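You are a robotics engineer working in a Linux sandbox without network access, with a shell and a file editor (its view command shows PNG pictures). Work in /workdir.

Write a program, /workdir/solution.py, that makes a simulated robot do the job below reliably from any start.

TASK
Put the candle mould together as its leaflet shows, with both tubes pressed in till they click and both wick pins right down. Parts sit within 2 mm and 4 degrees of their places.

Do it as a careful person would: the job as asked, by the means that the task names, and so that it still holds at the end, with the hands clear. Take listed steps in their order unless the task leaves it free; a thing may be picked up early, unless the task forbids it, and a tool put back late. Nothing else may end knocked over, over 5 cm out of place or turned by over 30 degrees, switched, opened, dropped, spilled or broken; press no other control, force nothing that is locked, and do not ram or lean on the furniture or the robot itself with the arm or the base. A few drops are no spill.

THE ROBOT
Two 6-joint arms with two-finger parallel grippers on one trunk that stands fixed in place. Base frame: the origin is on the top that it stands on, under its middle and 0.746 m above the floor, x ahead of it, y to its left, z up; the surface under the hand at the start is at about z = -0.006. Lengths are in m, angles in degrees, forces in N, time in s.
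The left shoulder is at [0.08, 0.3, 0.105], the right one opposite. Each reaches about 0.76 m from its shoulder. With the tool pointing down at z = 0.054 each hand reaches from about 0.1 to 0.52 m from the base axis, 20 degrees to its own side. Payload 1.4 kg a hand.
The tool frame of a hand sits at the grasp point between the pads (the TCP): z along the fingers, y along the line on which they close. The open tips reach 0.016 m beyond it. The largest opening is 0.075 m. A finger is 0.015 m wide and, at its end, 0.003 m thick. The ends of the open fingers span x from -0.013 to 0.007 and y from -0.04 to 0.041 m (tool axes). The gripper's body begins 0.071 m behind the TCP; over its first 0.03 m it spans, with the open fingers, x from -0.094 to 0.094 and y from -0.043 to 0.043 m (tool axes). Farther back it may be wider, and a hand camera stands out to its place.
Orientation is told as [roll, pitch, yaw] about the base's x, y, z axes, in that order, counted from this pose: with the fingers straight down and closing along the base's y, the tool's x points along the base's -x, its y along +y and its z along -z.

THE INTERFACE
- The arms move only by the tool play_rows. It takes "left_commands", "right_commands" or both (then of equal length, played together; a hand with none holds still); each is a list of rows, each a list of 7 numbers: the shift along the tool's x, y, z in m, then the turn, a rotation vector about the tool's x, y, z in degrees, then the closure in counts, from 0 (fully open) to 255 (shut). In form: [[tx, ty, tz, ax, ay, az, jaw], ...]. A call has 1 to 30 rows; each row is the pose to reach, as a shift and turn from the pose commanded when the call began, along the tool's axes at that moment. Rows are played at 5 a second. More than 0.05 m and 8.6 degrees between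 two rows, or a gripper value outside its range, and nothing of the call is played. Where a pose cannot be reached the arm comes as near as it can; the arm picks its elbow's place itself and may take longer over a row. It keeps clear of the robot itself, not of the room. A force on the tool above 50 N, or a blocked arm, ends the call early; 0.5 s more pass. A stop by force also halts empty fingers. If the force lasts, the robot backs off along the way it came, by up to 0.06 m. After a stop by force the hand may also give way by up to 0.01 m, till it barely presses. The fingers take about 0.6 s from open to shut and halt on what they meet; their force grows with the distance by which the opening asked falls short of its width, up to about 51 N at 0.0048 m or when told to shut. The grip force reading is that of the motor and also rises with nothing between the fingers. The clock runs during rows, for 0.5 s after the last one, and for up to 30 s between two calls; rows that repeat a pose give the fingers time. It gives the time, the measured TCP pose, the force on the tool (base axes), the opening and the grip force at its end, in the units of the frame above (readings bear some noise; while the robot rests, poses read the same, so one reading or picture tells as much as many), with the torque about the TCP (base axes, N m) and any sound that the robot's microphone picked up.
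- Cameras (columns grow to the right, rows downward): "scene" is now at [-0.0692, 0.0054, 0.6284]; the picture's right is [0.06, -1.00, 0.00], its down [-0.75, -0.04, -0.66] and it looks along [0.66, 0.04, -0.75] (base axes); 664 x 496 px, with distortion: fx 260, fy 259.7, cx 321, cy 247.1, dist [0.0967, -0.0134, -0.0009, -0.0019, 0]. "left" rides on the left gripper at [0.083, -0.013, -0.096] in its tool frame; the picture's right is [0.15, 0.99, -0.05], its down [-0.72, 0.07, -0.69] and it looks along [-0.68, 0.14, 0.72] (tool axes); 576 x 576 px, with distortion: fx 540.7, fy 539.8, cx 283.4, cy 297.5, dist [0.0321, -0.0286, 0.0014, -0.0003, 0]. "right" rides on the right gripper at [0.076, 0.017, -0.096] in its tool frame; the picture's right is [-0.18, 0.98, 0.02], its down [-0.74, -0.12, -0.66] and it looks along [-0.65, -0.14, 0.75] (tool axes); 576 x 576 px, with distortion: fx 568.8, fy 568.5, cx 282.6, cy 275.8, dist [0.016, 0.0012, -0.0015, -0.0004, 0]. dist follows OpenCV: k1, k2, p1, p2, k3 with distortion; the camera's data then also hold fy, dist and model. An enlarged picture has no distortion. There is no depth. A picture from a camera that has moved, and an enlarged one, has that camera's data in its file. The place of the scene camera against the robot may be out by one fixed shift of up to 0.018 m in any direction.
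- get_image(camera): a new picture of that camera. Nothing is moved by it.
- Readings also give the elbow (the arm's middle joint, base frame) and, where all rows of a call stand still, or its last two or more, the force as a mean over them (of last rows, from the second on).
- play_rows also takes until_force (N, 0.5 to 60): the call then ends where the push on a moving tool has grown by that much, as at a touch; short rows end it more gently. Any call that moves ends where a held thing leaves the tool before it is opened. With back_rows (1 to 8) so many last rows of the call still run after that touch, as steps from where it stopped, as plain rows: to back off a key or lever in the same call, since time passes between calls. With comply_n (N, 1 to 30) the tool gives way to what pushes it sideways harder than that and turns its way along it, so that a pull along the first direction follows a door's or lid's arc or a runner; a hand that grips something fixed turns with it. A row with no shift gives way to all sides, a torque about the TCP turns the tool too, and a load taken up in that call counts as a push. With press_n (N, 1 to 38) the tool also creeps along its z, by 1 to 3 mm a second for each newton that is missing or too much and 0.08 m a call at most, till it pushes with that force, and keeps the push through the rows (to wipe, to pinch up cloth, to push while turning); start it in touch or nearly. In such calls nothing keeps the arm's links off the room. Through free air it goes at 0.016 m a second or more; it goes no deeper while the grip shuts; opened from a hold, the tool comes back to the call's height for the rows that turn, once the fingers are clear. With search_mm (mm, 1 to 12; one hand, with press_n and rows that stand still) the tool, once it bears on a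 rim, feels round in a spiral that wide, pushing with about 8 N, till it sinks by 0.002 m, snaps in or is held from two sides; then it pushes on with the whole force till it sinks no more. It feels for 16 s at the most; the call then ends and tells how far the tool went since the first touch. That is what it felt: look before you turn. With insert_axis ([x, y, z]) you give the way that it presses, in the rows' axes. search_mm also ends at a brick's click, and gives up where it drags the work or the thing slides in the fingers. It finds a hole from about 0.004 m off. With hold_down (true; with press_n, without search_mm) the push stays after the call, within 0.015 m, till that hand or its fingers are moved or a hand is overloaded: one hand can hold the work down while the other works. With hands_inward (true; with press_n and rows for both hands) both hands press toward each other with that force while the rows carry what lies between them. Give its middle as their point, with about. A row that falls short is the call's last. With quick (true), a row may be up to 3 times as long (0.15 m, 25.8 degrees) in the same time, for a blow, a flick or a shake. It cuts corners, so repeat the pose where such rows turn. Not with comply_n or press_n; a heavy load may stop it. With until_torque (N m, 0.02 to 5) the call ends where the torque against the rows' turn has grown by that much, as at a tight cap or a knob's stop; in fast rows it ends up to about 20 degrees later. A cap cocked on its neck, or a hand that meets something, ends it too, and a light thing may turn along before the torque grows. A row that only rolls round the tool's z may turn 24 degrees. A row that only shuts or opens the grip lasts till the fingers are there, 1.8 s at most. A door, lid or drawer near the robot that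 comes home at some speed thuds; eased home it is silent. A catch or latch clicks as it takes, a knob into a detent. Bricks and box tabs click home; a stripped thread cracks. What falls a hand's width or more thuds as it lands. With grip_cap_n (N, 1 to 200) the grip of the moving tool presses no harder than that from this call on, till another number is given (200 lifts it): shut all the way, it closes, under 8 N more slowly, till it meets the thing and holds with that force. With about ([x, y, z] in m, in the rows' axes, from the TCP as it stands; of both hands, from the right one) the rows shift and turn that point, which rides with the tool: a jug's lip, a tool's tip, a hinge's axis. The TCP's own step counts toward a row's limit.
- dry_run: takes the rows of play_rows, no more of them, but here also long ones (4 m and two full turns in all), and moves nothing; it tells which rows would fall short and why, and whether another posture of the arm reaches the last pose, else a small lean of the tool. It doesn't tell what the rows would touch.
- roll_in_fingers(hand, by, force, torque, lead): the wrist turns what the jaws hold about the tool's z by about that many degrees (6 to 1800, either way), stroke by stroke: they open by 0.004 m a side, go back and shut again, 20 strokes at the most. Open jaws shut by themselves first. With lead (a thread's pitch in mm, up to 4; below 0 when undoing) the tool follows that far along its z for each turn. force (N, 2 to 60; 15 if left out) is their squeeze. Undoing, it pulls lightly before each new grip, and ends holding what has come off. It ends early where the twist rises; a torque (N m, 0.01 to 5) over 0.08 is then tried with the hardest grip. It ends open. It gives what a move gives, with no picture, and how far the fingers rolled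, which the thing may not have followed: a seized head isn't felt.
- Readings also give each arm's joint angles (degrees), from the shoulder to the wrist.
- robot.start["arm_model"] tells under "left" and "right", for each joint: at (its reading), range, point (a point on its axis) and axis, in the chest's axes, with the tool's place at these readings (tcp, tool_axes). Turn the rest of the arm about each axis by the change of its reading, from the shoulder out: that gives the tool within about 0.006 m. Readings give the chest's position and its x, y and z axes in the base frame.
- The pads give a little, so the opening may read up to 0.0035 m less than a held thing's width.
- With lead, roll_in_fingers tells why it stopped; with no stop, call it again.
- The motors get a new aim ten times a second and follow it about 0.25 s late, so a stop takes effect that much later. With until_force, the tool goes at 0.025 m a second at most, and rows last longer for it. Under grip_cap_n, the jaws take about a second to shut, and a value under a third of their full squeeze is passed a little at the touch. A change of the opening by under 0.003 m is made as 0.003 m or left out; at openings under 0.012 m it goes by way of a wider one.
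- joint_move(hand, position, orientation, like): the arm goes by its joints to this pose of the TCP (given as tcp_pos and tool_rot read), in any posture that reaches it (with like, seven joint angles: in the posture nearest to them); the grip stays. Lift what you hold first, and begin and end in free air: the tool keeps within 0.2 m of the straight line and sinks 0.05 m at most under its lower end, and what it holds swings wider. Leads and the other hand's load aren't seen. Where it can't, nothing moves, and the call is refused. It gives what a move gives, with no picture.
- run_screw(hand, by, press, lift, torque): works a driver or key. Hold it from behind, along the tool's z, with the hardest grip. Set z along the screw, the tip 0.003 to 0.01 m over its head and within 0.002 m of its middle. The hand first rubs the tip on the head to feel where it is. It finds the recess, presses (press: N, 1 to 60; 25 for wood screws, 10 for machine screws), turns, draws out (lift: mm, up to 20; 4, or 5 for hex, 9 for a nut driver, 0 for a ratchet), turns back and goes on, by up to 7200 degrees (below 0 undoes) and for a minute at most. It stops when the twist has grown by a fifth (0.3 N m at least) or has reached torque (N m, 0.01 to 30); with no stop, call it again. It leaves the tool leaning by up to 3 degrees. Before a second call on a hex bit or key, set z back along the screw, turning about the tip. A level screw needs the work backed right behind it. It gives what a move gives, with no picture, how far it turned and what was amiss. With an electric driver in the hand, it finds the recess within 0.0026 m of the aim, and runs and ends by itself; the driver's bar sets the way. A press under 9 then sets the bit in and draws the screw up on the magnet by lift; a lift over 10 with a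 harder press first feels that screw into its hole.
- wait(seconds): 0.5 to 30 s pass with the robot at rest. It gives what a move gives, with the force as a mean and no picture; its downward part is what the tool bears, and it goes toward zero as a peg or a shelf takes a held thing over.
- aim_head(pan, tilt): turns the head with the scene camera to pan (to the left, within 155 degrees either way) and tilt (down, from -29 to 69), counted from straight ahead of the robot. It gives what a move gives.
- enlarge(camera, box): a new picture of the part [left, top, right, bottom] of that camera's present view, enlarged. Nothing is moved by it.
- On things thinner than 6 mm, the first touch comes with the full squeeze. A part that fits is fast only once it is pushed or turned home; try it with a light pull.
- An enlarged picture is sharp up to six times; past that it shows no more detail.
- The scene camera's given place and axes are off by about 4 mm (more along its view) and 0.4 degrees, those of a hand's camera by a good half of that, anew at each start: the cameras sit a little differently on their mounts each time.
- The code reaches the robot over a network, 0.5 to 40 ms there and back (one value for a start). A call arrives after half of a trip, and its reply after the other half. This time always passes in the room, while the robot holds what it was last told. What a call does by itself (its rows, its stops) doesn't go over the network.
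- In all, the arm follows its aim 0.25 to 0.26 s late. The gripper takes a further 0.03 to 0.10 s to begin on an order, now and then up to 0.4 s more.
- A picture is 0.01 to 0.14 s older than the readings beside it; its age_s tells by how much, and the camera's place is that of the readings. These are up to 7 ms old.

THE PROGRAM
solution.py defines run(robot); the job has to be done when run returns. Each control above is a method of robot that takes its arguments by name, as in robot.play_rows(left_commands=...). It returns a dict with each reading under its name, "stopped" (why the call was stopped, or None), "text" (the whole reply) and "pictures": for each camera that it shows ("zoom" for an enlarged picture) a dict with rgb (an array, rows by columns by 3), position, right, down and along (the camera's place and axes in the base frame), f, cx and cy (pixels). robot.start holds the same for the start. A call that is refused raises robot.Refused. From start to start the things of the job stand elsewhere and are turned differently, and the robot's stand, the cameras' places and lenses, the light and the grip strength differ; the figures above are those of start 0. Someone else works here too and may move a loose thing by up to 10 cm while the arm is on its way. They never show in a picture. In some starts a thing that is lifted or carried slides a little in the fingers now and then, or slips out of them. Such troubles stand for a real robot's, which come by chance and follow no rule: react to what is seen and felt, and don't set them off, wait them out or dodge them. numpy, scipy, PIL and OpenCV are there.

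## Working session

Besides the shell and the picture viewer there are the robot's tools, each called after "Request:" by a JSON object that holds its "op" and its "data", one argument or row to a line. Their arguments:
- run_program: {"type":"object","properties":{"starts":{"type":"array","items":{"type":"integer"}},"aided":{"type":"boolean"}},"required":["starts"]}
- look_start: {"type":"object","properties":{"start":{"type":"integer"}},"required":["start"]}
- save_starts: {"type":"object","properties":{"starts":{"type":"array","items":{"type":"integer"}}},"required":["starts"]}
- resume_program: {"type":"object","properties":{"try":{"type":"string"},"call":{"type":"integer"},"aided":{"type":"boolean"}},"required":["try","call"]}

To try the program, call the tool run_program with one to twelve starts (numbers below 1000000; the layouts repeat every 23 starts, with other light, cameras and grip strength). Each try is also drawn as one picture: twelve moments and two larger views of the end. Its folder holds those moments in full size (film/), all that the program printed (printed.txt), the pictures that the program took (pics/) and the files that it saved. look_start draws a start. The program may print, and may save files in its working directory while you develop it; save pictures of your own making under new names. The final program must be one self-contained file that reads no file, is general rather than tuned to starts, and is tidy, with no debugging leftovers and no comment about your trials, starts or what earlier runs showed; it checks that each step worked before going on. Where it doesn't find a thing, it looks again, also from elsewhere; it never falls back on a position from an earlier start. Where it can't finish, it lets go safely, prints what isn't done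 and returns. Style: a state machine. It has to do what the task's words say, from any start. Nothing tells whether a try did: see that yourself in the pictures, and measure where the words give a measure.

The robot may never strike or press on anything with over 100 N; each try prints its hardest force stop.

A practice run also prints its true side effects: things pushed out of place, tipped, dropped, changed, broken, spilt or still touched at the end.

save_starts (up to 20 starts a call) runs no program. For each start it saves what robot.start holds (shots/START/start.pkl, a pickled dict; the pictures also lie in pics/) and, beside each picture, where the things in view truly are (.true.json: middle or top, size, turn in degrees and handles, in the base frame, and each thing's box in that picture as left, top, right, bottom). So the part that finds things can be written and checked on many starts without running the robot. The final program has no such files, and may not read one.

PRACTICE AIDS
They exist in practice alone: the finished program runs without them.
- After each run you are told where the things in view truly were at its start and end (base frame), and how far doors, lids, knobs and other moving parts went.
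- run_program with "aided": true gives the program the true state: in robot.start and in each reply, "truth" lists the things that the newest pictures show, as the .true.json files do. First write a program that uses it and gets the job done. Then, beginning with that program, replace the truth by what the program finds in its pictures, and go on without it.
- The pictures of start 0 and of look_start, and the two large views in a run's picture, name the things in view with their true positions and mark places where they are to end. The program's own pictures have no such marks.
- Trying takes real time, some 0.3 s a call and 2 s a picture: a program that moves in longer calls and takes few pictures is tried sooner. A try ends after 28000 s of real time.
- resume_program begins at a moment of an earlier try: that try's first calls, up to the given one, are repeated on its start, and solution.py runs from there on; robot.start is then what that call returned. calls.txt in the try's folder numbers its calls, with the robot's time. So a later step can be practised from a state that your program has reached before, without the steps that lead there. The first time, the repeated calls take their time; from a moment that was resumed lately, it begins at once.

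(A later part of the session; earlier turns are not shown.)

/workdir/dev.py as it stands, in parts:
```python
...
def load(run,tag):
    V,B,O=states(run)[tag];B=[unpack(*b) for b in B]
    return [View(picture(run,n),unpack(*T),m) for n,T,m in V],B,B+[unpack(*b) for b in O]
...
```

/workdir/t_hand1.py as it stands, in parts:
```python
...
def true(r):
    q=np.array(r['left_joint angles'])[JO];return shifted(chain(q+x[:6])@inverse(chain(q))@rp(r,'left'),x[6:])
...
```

View /workdir/v/a.jpg

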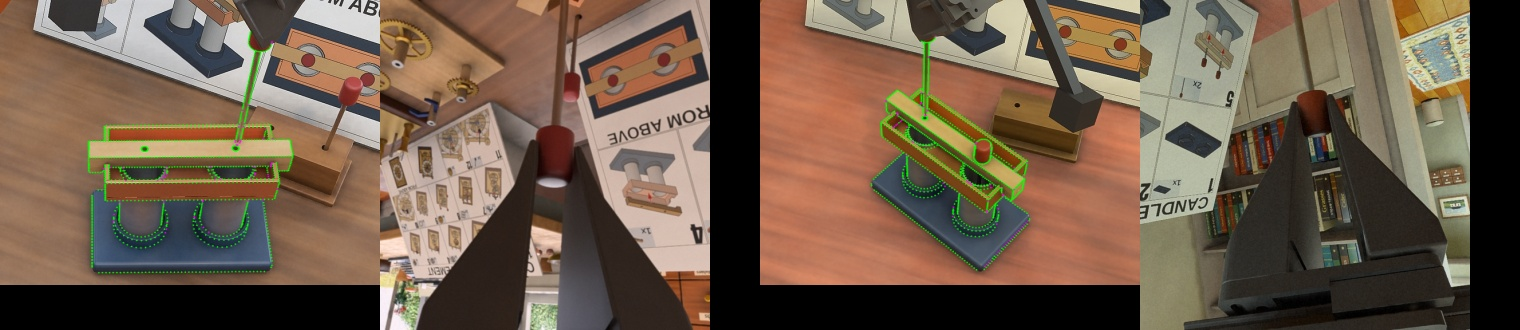

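```bash
cd /workdir && nproc && ls shots/0 shots/0/pics && python3 -c "
import json;d=json.load(open(__import__('glob').glob('shots/0/pics/*scene*.true.json')[0]));print(str(d)[:500])"; head -c 1500 t_reach.py
```

```text
2
shots/0:
pics
start.pkl

shots/0/pics:
000_left.json
000_left.png
000_left.true.json
000_right.json
000_right.png
000_right.true.json
000_scene.json
000_scene.png
000_scene.true.json
{'time_s': 0.0, 'things': [{'name': 'candle mould foot', 'centre': [0.3, 0.073, 0.007], 'size': [0.141, 0.075, 0.024], 'yaw': -85.0, 'tilt': 0, 'foot_top_z': [-0.006, 0.019], 'box': [276, 282, 331, 309]}, {'name': 'copper pouring pan', 'centre': [0.413, 0.263, 0.005], 'size': [0.12, 0.053, 0.021], 'yaw': -92.0, 'tilt': 0, 'foot_top_z': [-0.006, 0.015], 'box': [221, 249, 267, 269]}, {'name': 'wooden wick bridge', 'centre': [0.364, -0.043, 0.003], 'size': [0.143, 0.015, 0.017], 'yaw': 6.0, 'tilt':
exec(open('src/kin0.py').read())
st=pickle.load(open('shots/0/start.pkl','rb'))
k=Kin(st,'left')
print(k.fk(np.radians([36.9, -5.4, 95.4, 64.9, 90.0, 1.3]))[:3,3],rpy(k.fk(np.radians([36.9, -5.4, 95.4, 64.9, 90.0, 1.3]))[:3,:3]))
for tilt in (-10,0,10,20,30,45,60):
    print('tilt',tilt,end=': ')
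    for r in (0.1,0.15,0.2,0.25,0.3,0.35,0.4,0.45,0.5,0.55,0.6):
        ok=[z for z in np.arange(0,0.4,0.01) if k.ik(pose(ori(0,-tilt,0),[0.06+r,0.3,z]))[1]>2]
        print(r,'[%.2f %.2f]'%(ok[0],ok[-1]) if ok else '-',end=' ')
    print()
```

```bash
cd /workdir && ls && wc -l src/* && cat build.sh
```

```text
build.sh
calls.py
dev.py
ed.py
handerr.pkl
mont.py
pics
runs
shots
show.py
show2.py
solution.py
src
src_014
src_017
start0
summ.py
t1.py
t2.py
t_col.py
t_dims.py
t_err.py
t_fine.py
t_fric.py
t_geo.py
t_hand0.py
t_hand1.py
t_hand2.py
t_leaf.py
t_reach.py
t_search.py
tile.py
tr.sh
v
x_fine.py
x_fric.py
x_in.py
x_over.py
    94 src/a_geom.py
   135 src/b2_models.py
    84 src/b_shape.py
   388 src/c_vision.py
   298 src/d_arm.py
    20 src/dev_draw.py
    43 src/dev_models.py
    36 src/dev_trace.py
   264 src/dev_vision_old.py
   211 src/e_bench.py
   175 src/f_plan.py
   365 src/g_job.py
    36 src/kin0.py
  2149 total
#!/bin/bash
# usage: build.sh [extra files appended]  (dev build with tracing);  build.sh final
cd /workdir
SRC="src/a_geom.py src/b_shape.py src/b2_models.py src/c_vision.py src/d_arm.py $(ls src/e_*.py src/f_*.py src/g_*.py 2>/dev/null)"
if [ "$1" = final ]; then cat $SRC | grep -v '^ *trace(' > solution.py
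else cat $SRC src/dev_draw.py src/dev_trace.py "$@" > solution.py; fi
python3 -c "import ast;ast.parse(open('solution.py').read())"
```

```bash
cd /workdir && cat src/a_geom.py src/b_shape.py src/b2_models.py
```

```text
import collections
import copy
import functools
import itertools

import cv2
import numpy as np
from scipy.spatial import ConvexHull
from scipy.spatial.transform import Rotation

X, Y, Z = np.eye(3)
FINGERS_DOWN = np.diag([-1.0, 1.0, -1.0])


# --------------------------------------------------------------------------
# Poses: 4 x 4 matrices, in millimetres; angles in degrees
# --------------------------------------------------------------------------

def unit(v):
    v = np.asarray(v, float)
    return v / (np.linalg.norm(v, axis=-1, keepdims=True) + 1e-12)


def length(v):
    return float(np.linalg.norm(v))


def turn(vector):
    """The rotation matrix of a rotation vector."""
    return cv2.Rodrigues(np.radians(np.asarray(vector, float)))[0]


def turn_of(R):
    """The rotation vector of a rotation matrix."""
    return Rotation.from_matrix(R[:3, :3]).as_rotvec(degrees=True)


def pose(R=np.eye(3), p=(0, 0, 0)):
    T = np.eye(4)
    T[:3, :3], T[:3, 3] = R, p
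    return T


def inverse(T):
    return pose(T[:3, :3].T, -T[:3, :3].T @ T[:3, 3])


def apply(T, points):
    return np.asarray(points, float) @ T[:3, :3].T + T[:3, 3]


def shifted(T, shift):
    return pose(T[:3, :3], T[:3, 3] + shift)


def turned(T, vector, about=None):
    """T turned by a rotation vector about a point (its own origin if none is given)."""
    about = T[:3, 3] if about is None else about
    R = turn(vector)
    return pose(R, about - R @ about) @ T


def blend(A, B, share):
    """The pose that lies this share of the way from A to B."""
    return shifted(turned(A, share * turn_of(B @ inverse(A))), share * (B[:3, 3] - A[:3, 3]))


def apart(A, B):
    """The distance and the angle between two poses."""
    return length(A[:3, 3] - B[:3, 3]), length(turn_of(A @ inverse(B)))


def swing(a, b):
    """The least rotation vector that takes direction a to direction b."""
    axis = np.cross(a, b)
    return unit(axis) * np.degrees(np.arctan2(length(axis), np.dot(a, b)))


def bearing(v):
    return float(np.degrees(np.arctan2(v[1], v[0])))


def heading(angle):
    return turn(Z * angle)[:, 0]


def flat(v):
    return np.asarray(v, float) * (1, 1, 0)



def slant(T):
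    """How far a pose's z axis is from upright."""
    return length(swing(T[:3, 2], Z)) if T[2, 2] > -0.9999 else 180.0

# --------------------------------------------------------------------------
# Models of the parts: edges to look for, solids that hide and obstruct
# --------------------------------------------------------------------------

def box_solid(low, high, rounding=0.0):
    middle = (np.array(low) + high) / 2
    half = (np.array(high) - low) / 2 - rounding

    def distance(p):
        d = np.abs(p - middle) - half
        return np.linalg.norm(np.maximum(d, 0), axis=-1) + np.minimum(d.max(-1), 0) - rounding
    return distance


def rod_solid(x, radius, z0, z1, rounding=0.0):
    def distance(p):
        a = np.hypot(p[..., 0] - x, p[..., 1]) - radius + rounding
        b = np.abs(p[..., 2] - (z0 + z1) / 2) - (z1 - z0) / 2 + rounding
        outside = np.hypot(np.maximum(a, 0), np.maximum(b, 0))
        return outside + np.minimum(np.maximum(a, b), 0) - rounding
    return distance


def hull_solid(corners):
    faces = np.unique(ConvexHull(np.reshape(corners, (-1, 3))).equations.round(6), axis=0)
    return lambda p: (p @ faces[:, :3].T + faces[:, 3]).max(-1)


class Shape:
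    """Each edge sample is a row: point, tangent, and the signed radius of a rounded edge,
    whose outline lies that far from the point, square to the line of sight.
    The spot is a point that shows the part's colour: ranges of hue, saturation and value."""

    SPACING = 3.0

    def __init__(self, low, high, spot=None, colour=None):
        self.low, self.high = np.array(low, float), np.array(high, float)
        self.spot, self.colour = spot, colour
        self.edges = np.zeros((0, 7))
        self.solids, self.hollows = [], []

    def add(self, points, tangents, rounding):
        for radius in {rounding, -rounding}:
            rows = np.column_stack([points, tangents, np.full(len(points), radius)])
            self.edges = np.vstack([self.edges, rows])

    def line(self, a, b, rounding=0.0, spacing=SPACING):
        a, b = np.array(a, float), np.array(b, float)
        n = max(1, round(length(b - a) / spacing))
        shares = (np.arange(n)[:, None] + 0.5) / n
        self.add(a + shares * (b - a), np.tile(unit(b - a), (n, 1)), rounding)

    def path(self, *corners):
        for a, b in zip(corners, corners[1:]):
            self.line(a, b, spacing=2.0)

    def circle(self, x, z, radius, rounding=0.0, n=36):
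        out = np.array([heading(a) for a in np.arange(n) * 360 / n])
        self.add(out * radius + (x, 0, z), np.cross(Z, out), rounding)

    def box(self, low, high, rounding=0.0):
        self.solids.append(box_solid(low, high, rounding))
        corners = itertools.product(*zip(np.add(low, rounding), np.subtract(high, rounding)))
        for a, b in itertools.combinations(corners, 2):
            if np.count_nonzero(np.subtract(a, b)) == 1:
                self.line(a, b, rounding)

    def rod(self, x, radius, z0, z1, rounding=0.0, spacing=SPACING):
        self.solids.append(rod_solid(x, radius, z0, z1, rounding))
        self.line((x, 0, z0 + rounding), (x, 0, z1 - rounding), radius, spacing)

    def balls(self):
        """Centres and radii of balls that fill out its edges."""
        centres, radii = self.edges[::3, :3], np.abs(self.edges[::3, 6])
        return centres, np.clip(-self.distance(centres), 0, radii)

    def distance(self, p):
        d = np.min([solid(p) for solid in self.solids], axis=0)
        for hollow in self.hollows:
            d = np.maximum(d, -hollow(p))
        return d


# Nominal measures of the kit. All parts share one size factor, which is measured.
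PITCH = 34.0                      # from the middle of foot, pan and bridge to each hole
FOOT_TOP, SOCKET_TOP = 14.0, 26.0
TUBE_TOP, COLLAR_TOP = 81.0, 74.0
PAN_TOP, NOTCH = 21.7, 14.5
BRIDGE_TOP, BRIDGE_UNDERSIDE = 17.9, 6.0
PIN_TOP, KNOB = 120.0, 99.9


def foot_shape():
    s = Shape((-75, -40, 0), (75, 40, SOCKET_TOP), (0, 25, 14), ((175, 245), (0.12, 1), (0, 1)))
    s.box((-74.9, -39.8, 0), (74.9, 39.8, FOOT_TOP + 0.1), 4.0)
    for x in (-PITCH, PITCH):
        s.rod(x, 22.6, FOOT_TOP, 25.0)
        s.hollows += [rod_solid(x, 18.2, FOOT_TOP, 40), rod_solid(x, 19.2, 24, 40)]
        for z, radius in ((FOOT_TOP + 0.1, 22.6), (25, 22.6), (24, 18.2), (FOOT_TOP + 0.1, 18.2)):
            s.circle(x, z, radius)
    return s


def tube_shape():
    s = Shape((-21, -21, 0), (21, 21, TUBE_TOP), (0, 0, 80), ((-90, 270), (0, 0.35), (0, 1)))
    s.rod(0, 18, 0, 77, spacing=2)
    s.rod(0, 20.85, 71, COLLAR_TOP)
    s.solids.append(rod_solid(0, 16.9, 0, TUBE_TOP))
    s.hollows.append(rod_solid(0, 15.7, TUBE_TOP - 3, 99))
    for z, radius in ((0, 18), (71, 20.85), (COLLAR_TOP, 20.85), (COLLAR_TOP, 18),
                      (TUBE_TOP, 16.9), (TUBE_TOP, 15.7)):
        s.circle(0, z, radius)
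    return s


def pan_shape():
    s = Shape((-64, -28, 0), (64, 28, PAN_TOP), (0, 0, 4), ((-5, 40), (0.4, 1), (0.2, 1)))
    s.solids.append(box_solid(s.low, s.high))
    s.hollows += [box_solid((-61, -25, 4), (61, 25, 40)),
                  box_solid((-70, -8.5, NOTCH), (70, 8.5, 40)),
                  box_solid((-70, -10.4, 19.9), (70, 10.4, 40))]
    for a in (-1, 1):
        s.hollows.append(rod_solid(a * PITCH, 18.4, -9, 9))
        for x, y, z in ((64, 28, 0), (61, 25, 4)):
            s.circle(a * PITCH, z, 18.4)
            for level in (z, PAN_TOP):
                s.line((-x, a * y, level), (x, a * y, level))
            end = ((0, z), (y, z), (y, PAN_TOP), (10.4, PAN_TOP), (8.5, 19.9), (8.5, NOTCH),
                   (0, NOTCH))
            for b in (-1, 1):
                s.path(*[(a * x, b * across, up) for across, up in end])
    return s


def bridge_shape():
    s = Shape((-76, -8, 0), (76, 8, BRIDGE_TOP), (0, 0, 16), ((10, 55), (0.2, 0.7), (0.45, 1)))
    s.solids.append(box_solid(s.low, s.high))
    s.hollows += [box_solid((-64.5, -20, -9), (64.5, 20, BRIDGE_UNDERSIDE)),
                  box_solid((-66.3, -20, -9), (66.3, 20, 3))]
    side = ((0, BRIDGE_TOP), (76, BRIDGE_TOP), (76, 0), (66.3, 0), (64.5, 3),
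            (64.5, BRIDGE_UNDERSIDE), (0, BRIDGE_UNDERSIDE))
    for a in (-1, 1):
        for z in (BRIDGE_UNDERSIDE, BRIDGE_TOP):
            s.circle(a * PITCH, z, 2.45, n=20)
        for z in (0, BRIDGE_TOP):
            s.line((a * 76, -8, z), (a * 76, 8, z), spacing=1.5)
        for b in (-1, 1):
            s.path(*[(a * x, b * 8, z) for x, z in side])
    return s


def pin_shape():
    s = Shape((-7.3, -7.3, 0), (7.3, 7.3, PIN_TOP), (0, 0, 112), ((-25, 22), (0.52, 1), (0, 1)))
    s.rod(0, 1.8, 4.5, KNOB, spacing=1.5)
    for z in range(4):
        s.rod(0, 0.4 * z + 0.4, z, z + 1)
    s.rod(0, 7.3, KNOB, PIN_TOP, 2.3, spacing=1)
    for z in (KNOB + 2.3, PIN_TOP - 2.3):
        s.circle(0, z, 5.0, 2.3)
    return s


def block_shape():
    s = Shape((-50, -28, 0), (50, 28, 40), (0, 0, 40), ((5, 45), (0.35, 1), (0, 1)))
    s.box((-49.8, -27.8, 0), (49.8, 27.8, 6.2), 1.0)
    s.box((-45, -20, 6.2), (45, 20, 39.8))
    return s


def block_of(low, high):
    s = Shape(low, high)
    s.box(low, high)
    return s


def leaflet_shape(width):
    """A leaflet's stand, from the middle of its front edge."""
    s = Shape((0, -width / 2, 0), (180, width / 2, 290))
    gable = ((0, 0), (95, 290), (180, 0))
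    s.solids.append(hull_solid([(x, y, z) for x, z in gable for y in (-width / 2, width / 2)]))
    for y in (-width / 2, width / 2):
        s.path(*[(x, y, z) for x, z in gable])
    return s


def fingers_shape(opening):
    """The outline of the fingers as the hand's own camera sees it, in the tool's axes."""
    s = Shape((-92, -43, -80), (4, 43, -71))
    s.solids.append(box_solid(s.low, s.high))
    back = ((2.7, 14.8), (4.85, 2.5), (7.6, -12.5), (13.95, -27.5), (20.2, -42.5), (23.8, -52.5))
    for y in (-opening / 2, opening / 2):
        s.line((-6.8, y, 14.8), (-42, y, -32.5), spacing=1.5)
        s.line((-6.8, y, 14.8), (5.7, y, 14.8), spacing=1)
        s.line((5.7, y, 14.8), (5.7, y + np.sign(y) * 2.7, 14.8), spacing=0.5)
        s.path(*[(5.7, y + np.sign(y) * thickness, z) for thickness, z in back])
    return s


def hand_shape(opening, camera):
    """Fingers, gripper body and camera, in the tool's axes."""
    s = Shape((-96, -66, -195), (110, 66, 16))
    sections = ((15.5, -7.5, 3), (-12, -33, 8), (-36, -56, 18), (-54, -94, 25), (-71, -94, 25))
    for side in (-1, 1):
        rings = np.array([[(x, side * (opening / 2 + y), z) for x in (6.5, far) for y in (0, thick)]
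                          for z, far, thick in sections])
        s.solids += [hull_solid(rings[:2]), hull_solid(rings[1:])]
        for corner in range(4):
            s.path(*rings[:, corner])
    s.box((-94, -43, -95), (6, 43, -68))
    s.rod(-44, 30, -195, -95)
    s.box(camera - 19, camera + 19, 14)
    return s


SHAPES = {"foot": foot_shape(), "tube": tube_shape(), "pan": pan_shape(),
          "bridge": bridge_shape(), "block": block_shape(), "pin": pin_shape()}
```

```bash
cd /workdir && cat src/c_vision.py
```

```text
# --------------------------------------------------------------------------
# Vision: fitting the models' edges to pictures
# --------------------------------------------------------------------------

class Body:
    """Something with a pose: a part, a hand, or the head (which has no shape)."""

    def __init__(self, kind, T, shape=None, size=1.0):
        self.kind, self.T, self.shape, self.size = kind, T, shape, size
        self.riders = []

    def at(self, T):
        """A copy in another pose."""
        twin = copy.copy(self)
        twin.riders = [copy.copy(rider) for rider in self.riders]
        twin.move(T)
        return twin

    def whole(self):
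        return [self] + self.riders

    def move(self, T):
        """Takes this pose, and the parts that are built onto it go along."""
        for rider in self.riders:
            rider.T = T @ np.linalg.inv(self.T) @ rider.T
        self.T = T

    def point(self, p):
        return apply(self.T, np.multiply(p, self.size))

    def middle(self):
        return self.point((self.shape.low + self.shape.high) / 2)

    def corners(self):
        return self.point(list(itertools.product(*zip(self.shape.low, self.shape.high))))

    def distance(self, points):
        return self.shape.distance(apply(inverse(self.T), points) / self.size) * self.size

    def balls(self):
        centres, radii = self.shape.balls
        return self.point(centres), radii * self.size

    def height(self):
        """How far its lowest point is over the table."""
        centres, radii = self.balls()
        return float((centres[:, 2] - radii).min())

    def gap(self, other):
        """About how far it is from another body."""
        a, b = self.corners(), other.corners()
        rough = length(np.maximum(np.maximum(a.min(0) - b.max(0), b.min(0) - a.max(0)), 0))
        if rough > 40:
            return rough
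        return float(min((body.distance(centres) - radii).min() for body, (centres, radii)
                         in ((self, other.balls()), (other, self.balls()))))

    def hides(self, points, eye):
        """For each point, whether this body lies between it and the eye."""
        start = apply(inverse(self.T), points) / self.size
        ray = apply(inverse(self.T), eye) / self.size - start
        way = unit(ray) + 1e-9
        ends = np.array([self.shape.low - start, self.shape.high - start]) / way
        near = np.maximum(ends.min(0).max(1), 0)
        far = np.minimum(ends.max(0).min(1), np.linalg.norm(ray, axis=1) - 25)
        hidden = far > near
        if hidden.any():
            steps = near[hidden, None] + (far - near)[hidden, None] * np.linspace(0, 1, 40) ** 1.5
            samples = start[hidden, None] + steps[..., None] * way[hidden, None]
            hidden[hidden] = self.shape.distance(samples).min(1) < -0.15
        return hidden


def camera_pose(picture):
    axes = np.column_stack([picture["right"], picture["down"], picture["along"]])
    return pose(Rotation.from_matrix(axes).as_matrix(), np.multiply(picture["position"], 1000))


class View:
    """A picture without distortion, from a camera that is mounted on a carrier."""

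    def __init__(self, picture, carrier, mount):
        self.carrier, self.mount = carrier, mount
        self.focal = np.array([picture["f"], picture.get("fy", picture["f"])])
        self.centre = np.array([picture["cx"], picture["cy"]])
        self.rgb = np.ascontiguousarray(picture["rgb"])
        if "dist" in picture:
            K = np.vstack([np.column_stack([np.diag(self.focal), self.centre]), Z])
            maps = cv2.initUndistortRectifyMap(K, np.array(picture["dist"], float), None, K,
                                               self.rgb.shape[1::-1], cv2.CV_32FC1)
            self.rgb = cv2.remap(self.rgb, *maps, cv2.INTER_CUBIC, borderMode=cv2.BORDER_REPLICATE)
        self.extent = np.array(self.rgb.shape[1::-1])
        self.tone = np.log(cv2.GaussianBlur(self.rgb.astype(np.float32), (0, 0), 0.8) + 60)
        self.slopes = [cv2.Scharr(self.tone, -1, 1 - i, i) / 32 for i in (0, 1)]

    def camera(self):
        return self.carrier.T @ self.mount

    def project(self, points):
        p = apply(inverse(self.camera()), points)
        return p[..., :2] / np.maximum(p[..., 2:], 1.0) * self.focal + self.centre

    def ray(self, pixel):
        return self.camera()[:3, :3] @ unit([*((pixel - self.centre) / self.focal), 1])

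    def on_level(self, pixel, z):
        eye, ray = self.camera()[:3, 3], self.ray(pixel)
        return eye + ray * (z - eye[2]) / ray[2]

    def inside(self, pixels, border=4):
        return ((pixels > border) & (pixels < self.extent - 1 - border)).all(-1)

    def shows(self, colour, points):
        """For each point, whether the picture has this colour there."""
        rgb = sample(np.exp(self.tone) - 60, self.project(points)) / 255
        hsv = cv2.cvtColor(rgb.reshape(1, -1, 3).clip(0, 1), cv2.COLOR_RGB2HSV).reshape(rgb.shape)
        hsv[..., 0] = (hsv[..., 0] + 90) % 360 - 90
        low, high = np.transpose(colour)
        return ((hsv >= low) & (hsv <= high)).all(-1)

    def edge_field(self, shrink):
        """Edge strength times the cosine and the sine of twice the edge's direction."""
        gx, gy = self.slopes
        tensor = np.dstack([(gx * gx - gy * gy).sum(2), 2 * (gx * gy).sum(2)])
        tensor = cv2.GaussianBlur(tensor, (0, 0), 0.8)
        energy = np.linalg.norm(tensor, axis=2, keepdims=True)
        field = cv2.GaussianBlur(tensor / (energy + 0.03 ** 2), (0, 0), 0.7 * shrink)
        return field[::shrink, ::shrink]


def correlate(field, pixels, normals, n):
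    """How well an outline (as complex numbers) meets an edge field at each shift up to n."""
    cells = np.rint(np.column_stack([pixels.real, pixels.imag])).astype(int)
    low, span = cells.min(0), np.ptp(cells, axis=0) + 1
    doubled = normals ** 2 / len(cells)
    stamp = np.zeros((*span[::-1], 2), np.float32)
    np.add.at(stamp, tuple((cells - low).T[::-1]), np.column_stack([doubled.real, doubled.imag]))
    window = cv2.warpAffine(field, np.column_stack([np.eye(2), n - low]), (span + 2 * n).tolist())
    return cv2.matchTemplate(window, stamp, cv2.TM_CCORR)


def peaks(scores, count):
    """The highest local maxima of a map, as (score, row, column)."""
    scores = scores.astype(np.float32)
    rows, columns = np.nonzero(scores >= cv2.dilate(scores, np.ones((7, 7))))
    order = np.argsort(-scores[rows, columns])[:count]
    return [(float(scores[r, c]), r, c) for r, c in zip(rows[order], columns[order])]


def sample(image, pixels):
    grid = pixels.reshape(len(pixels), -1, 2).astype(np.float32)
    values = cv2.remap(image, grid, None, cv2.INTER_LINEAR)
    return values.reshape(*pixels.shape[:-1], -1)


class Outline:
    """The edge samples of one body that one view should show, and the edges found near them."""

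    def __init__(self, view, body, others=(), border=4):
        self.view, self.body = view, body
        eye = view.camera()[:3, 3]
        edges = body.shape.edges
        sight = edges[:, :3] - apply(inverse(body.T), eye) / body.size
        across = np.cross(edges[:, 3:6], unit(sight))
        points = edges[:, :3] + unit(across) * edges[:, 6:]
        keep = np.linalg.norm(across, axis=1) > 0.2
        keep &= view.inside(view.project(body.point(points)), border)
        others = [view.carrier if b.kind == view.carrier.kind else b for b in others]
        for other in [body] + [b for b in others if b is not body]:
            if keep.any():
                keep[keep] = ~other.hides(body.point(points[keep]), eye)
        self.points, self.tangents = points[keep], edges[keep, 3:6]
        self.pixels = self.now()
        ahead = view.project(body.point(self.points + 0.1 * self.tangents))
        self.along = unit(ahead - self.pixels)
        self.normals = self.along[:, ::-1] * (1, -1)
        self.offsets = self.strengths = np.zeros((len(self.points), 1))

    def now(self):
        return self.view.project(self.body.point(self.points))

    def search(self, reach):
        """Notes the clearest edges within reach pixels of each sample, along its normal."""
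        if not len(self.points):
            return self
        steps = np.arange(-reach - 1, reach + 2.0)
        grid = (self.pixels[:, None, None] + steps[:, None, None] * self.normals[:, None, None]
                + np.linspace(-2.4, 2.4, 5)[:, None] * self.along[:, None, None])
        gx, gy = (sample(slope, grid).mean(2) for slope in self.view.slopes)
        across, along = (np.linalg.norm(gx * d[:, :1, None] + gy * d[:, 1:, None], axis=2)
                         for d in (self.normals, self.along))
        before, here, after = across[:, :-2], across[:, 1:-1], across[:, 2:]
        clear = np.maximum(here - 1.5 * along[:, 1:-1], 0) * ((here > before) & (here >= after))
        offsets = steps[1:-1] + (after - before) / np.maximum(2 * (2 * here - before - after), 1e-6)
        best = np.argsort(-clear, axis=1)[:, :6]
        clear = np.take_along_axis(clear, best, 1)
        self.offsets = np.where(clear > 0, np.take_along_axis(offsets, best, 1), 0)
        self.strengths = clear ** 2 / (clear ** 2 + 0.012 ** 2)
        return self

    def drawn_by(self, offsets):
        """A copy whose samples each have one edge, this far along their normals."""
        drawn = copy.copy(self)
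        drawn.offsets, drawn.strengths = offsets[:, None], np.ones((len(offsets), 1))
        return drawn

    def misses(self, spread):
        """How far each sample is from its likeliest edge, and the weight of that match."""
        moved = ((self.now() - self.pixels) * self.normals).sum(1)
        miss = self.offsets - moved[:, None]
        weight = self.strengths * np.exp(-0.5 * (miss / spread) ** 2)
        rows, best = np.arange(len(miss)), weight.argmax(1)
        return miss[rows, best], weight[rows, best]

    def pull(self):
        """The samples in the room, and how each one's pixel follows it along its normal."""
        points, camera = self.body.point(self.points), self.view.camera()
        p = apply(inverse(camera), points)
        n = self.normals * self.view.focal / p[:, 2:]
        return points, np.column_stack([n, -(n * p[:, :2]).sum(1) / p[:, 2]]) @ camera[:3, :3].T

    def support(self):
        """The share of the samples that lie on an edge."""
        return float(self.misses(1.2)[1].sum() / (len(self.points) + 10))


class Fit:
    """Moves bodies and camera carriers, each within its leeway, till the outlines meet the
    pictures' edges. A leeway is the likely error in shift and in turn, in the room's axes."""

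    def __init__(self, pairs, leeways, others=()):
        self.pairs, self.others = pairs, others
        self.free = list(leeways)
        self.priors = [body.T for body in self.free]
        spreads = [np.broadcast_to(s, 3) for pair in leeways.values() for s in pair]
        self.stiffness = 1 / np.concatenate(spreads) ** 2

    def drift(self):
        return np.concatenate([[*(body.T[:3, 3] - T[:3, 3]), *turn_of(body.T @ inverse(T))]
                               for body, T in zip(self.free, self.priors)])

    def step(self, outlines, spread):
        H, g = np.diag(self.stiffness), -self.stiffness * self.drift()
        for outline in outlines:
            miss, weight = outline.misses(spread)
            points, pull = outline.pull()
            J = np.zeros((len(points), len(g)))
            for i, body in enumerate(self.free):
                sign = (outline.body in [body] + body.riders) - (body is outline.view.carrier)
                if not sign:
                    continue
                lever = np.radians(np.cross(points - body.T[:3, 3], pull))
                J[:, 6 * i:6 * i + 6] = sign * np.hstack([pull, lever])
            weight = weight / (1.5 * min(spread, 6)) ** 2
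            H, g = H + J.T * weight @ J, g + J.T @ (weight * miss)
        for body, d in zip(self.free, np.linalg.solve(H, g).reshape(-1, 6)):
            body.move(shifted(turned(body.T, d[3:]), d[:3]))

    def outlines(self, border=4):
        return [Outline(view, body, self.others, border) for view, body in self.pairs]

    def refine(self, spreads=(4, 2.8, 2)):
        for stage in (spreads, (1.5, 1.1, 0.9)):
            outlines = [o.search(int(2.5 * stage[0] + 1)) for o in self.outlines()]
            for spread in np.repeat(stage, 3):
                self.step(outlines, spread)
        self.support = {(o.view, o.body): o.support() for o in outlines}
        self.count = {(o.view, o.body): len(o.points) for o in outlines}
        return np.average(list(self.support.values()), weights=np.add(list(self.count.values()), 1))

    def guesses(self, view, reach, twist, zoom, count):
        """Slides (by up to reach mm), twists and zooms a view's outlines as one over its
        picture, and gives them drawn to each of the best places."""
        bodies = [body for v, body in self.pairs if v is view]
        depth = np.mean([length(body.middle() - view.camera()[:3, 3]) for body in bodies])
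        reach = reach * view.focal[0] / max(depth, 120)
        outlines = [Outline(view, body, self.others, -reach / 2) for body in bodies]
        pixels = np.vstack([o.pixels for o in outlines]) @ (1, 1j)
        if len(pixels) < 10:
            return []
        normals = np.vstack([o.normals for o in outlines]) @ (1, 1j)
        shrink = 3 if reach > 45 else 2
        n, field = int(reach / shrink) + 1, view.edge_field(shrink)
        middle, found = pixels.mean(), []
        stride = 2.2 * shrink / np.abs(pixels - middle).max()
        grids = [np.arange(-round(r / stride), round(r / stride) + 1) * stride
                 for r in (zoom, np.radians(twist))]
        squares = np.linspace(-1, 1, 2 * n + 1) ** 2
        for grow, angle in itertools.product(*grids):
            moved = middle + (pixels - middle) * np.exp(grow + 1j * angle)
            scores = correlate(field, moved / shrink, normals * np.exp(1j * angle), n)
            scores -= 0.02 * (squares[:, None] + squares)
            found += [(score, moved + complex(column - n, row - n) * shrink)
                      for score, row, column in peaks(scores, count)]
        taken = []
        for _, moved in sorted(found, key=lambda f: -f[0]):
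            if len(taken) < count and all(np.abs(moved - t).mean() > 3 * shrink for t in taken):
                taken.append(moved)
        cuts = np.cumsum([len(o.points) for o in outlines])
        wanted = [np.split(((moved - pixels) * normals.conj()).real, cuts) for moved in taken]
        return [[o.drawn_by(offsets) for o, offsets in zip(outlines, parts)] for parts in wanted]

    def acquire(self, reach, twist=0.0, zoom=0.0, count=2):
        """Like refine, from the best of several rough matches."""
        views = dict.fromkeys(view for view, _ in self.pairs)
        guesses = [self.guesses(view, reach, twist, zoom, count) for view in views]
        trials = [[]] + sum(guesses, [])
        trials += [a[0] + b[0] for a, b in itertools.combinations(filter(None, guesses), 2)]
        start, results = [body.T for body in self.free], []
        for outlines in trials:
            self.place(start)
            for _ in range(4):
                self.step(outlines, 1000)
            score = self.refine() - 0.001 * (self.stiffness * self.drift() ** 2).sum()
            results.append((score, [body.T for body in self.free]))
        self.place(max(results, key=lambda result: result[0])[1])
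        return self.refine((1.5,))

    def place(self, poses):
        for body, T in zip(self.free, poses):
            body.move(T)



class Search:
    """Slides bodies over a stretch of the table and scores their outlines against a picture."""

    CELL, STOREY, RIM = 2.0, 10.0, 66
    DIRECTIONS = np.array([heading(angle) for angle in range(0, 180, 15)] + [Z])

    def __init__(self, view, low, high):
        self.view, self.field = view, view.edge_field(1)
        self.anchor = np.append(np.add(low, high) / 2, 0)
        rim = self.RIM * self.CELL
        axes = [np.arange(a - rim, b + rim, self.CELL) for a, b in zip(low, high)]
        self.grid = np.stack(np.meshgrid(*axes, 0.0, indexing="ij"), -1)[:, :, 0]
        self.storeys, self.tints = {}, {}

    def storey(self, level):
        """For each direction, how clearly an edge runs that way at each place on a level."""
        if level not in self.storeys:
            points = self.grid + Z * level * self.STOREY
            pixels = self.view.project(points)
            field = (sample(self.field, pixels) @ (1, -1j)).astype(np.complex64)
            steps = np.dstack([(self.view.project(points + d) - pixels) @ (1, 1j) for d in (X, Y, Z)])
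            doubled = (steps @ self.DIRECTIONS.T).astype(np.complex64) ** 2
            maps = np.maximum(-(field[..., None] * doubled).real / (np.abs(doubled) + 1e-9), 0)
            maps = cv2.blur(cv2.dilate(maps, np.ones((2, 2))), (2, 2), anchor=(0, 0))
            self.storeys[level] = np.ascontiguousarray(np.moveaxis(maps, 2, 0))
        return self.storeys[level]

    def tint(self, colour, height):
        if (colour, height) not in self.tints:
            self.tints[colour, height] = self.view.shows(colour, self.grid + Z * height)
        return self.tints[colour, height]

    def window(self, point):
        """The part of a map that a point of a body passes over."""
        first = np.rint(point[:2] / self.CELL).clip(-self.RIM, self.RIM).astype(int) + self.RIM
        return tuple(slice(i, i + n - 2 * self.RIM) for i, n in zip(first, self.grid.shape))

    def scores(self, body):
        whole = body.at(shifted(body.T, self.anchor)).whole()
        outlines = [Outline(self.view, part, whole, -1e4) for part in whole]
        samples = np.vstack([np.hstack([o.body.point(o.points) - self.anchor,
                                        o.tangents @ o.body.T[:3, :3].T]) for o in outlines])
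        points, tangents = np.hsplit(samples[::max(1, len(samples) // 120)], 2)
        eye = self.view.camera()[:3, 3] - self.anchor
        levels = np.rint(points[:, 2:] / self.STOREY)
        points += (eye - points) * (levels * self.STOREY - points[:, 2:]) / (eye - points)[:, 2:]
        ways = np.abs(tangents @ self.DIRECTIONS.T).argmax(1)
        total = sum(self.storey(level)[way][self.window(point)]
                    for level, way, point in zip(levels.ravel(), ways, points))
        spots = body.point(np.multiply(body.shape.spot, [(1, 1, 1), (-1, -1, 1)]))
        tint = np.any([self.tint(body.shape.colour, round(spot[2]))[self.window(spot)]
                       for spot in spots], axis=0)
        return total / len(points) * (0.6 + 0.4 * tint)

    def best(self, bodies, count):
        """The likeliest places for any of these bodies, which are given at the origin."""
        found = [(score, body.at(shifted(body.T, self.grid[i + self.RIM, j + self.RIM])))
                 for body in bodies for score, i, j in peaks(self.scores(body), count)]
        taken = []
        for _, body in sorted(found, key=lambda f: -f[0]):
            if len(taken) < count and all(length(body.middle() - b.middle()) > 6 for b in taken):
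                taken.append(body)
        return taken
```

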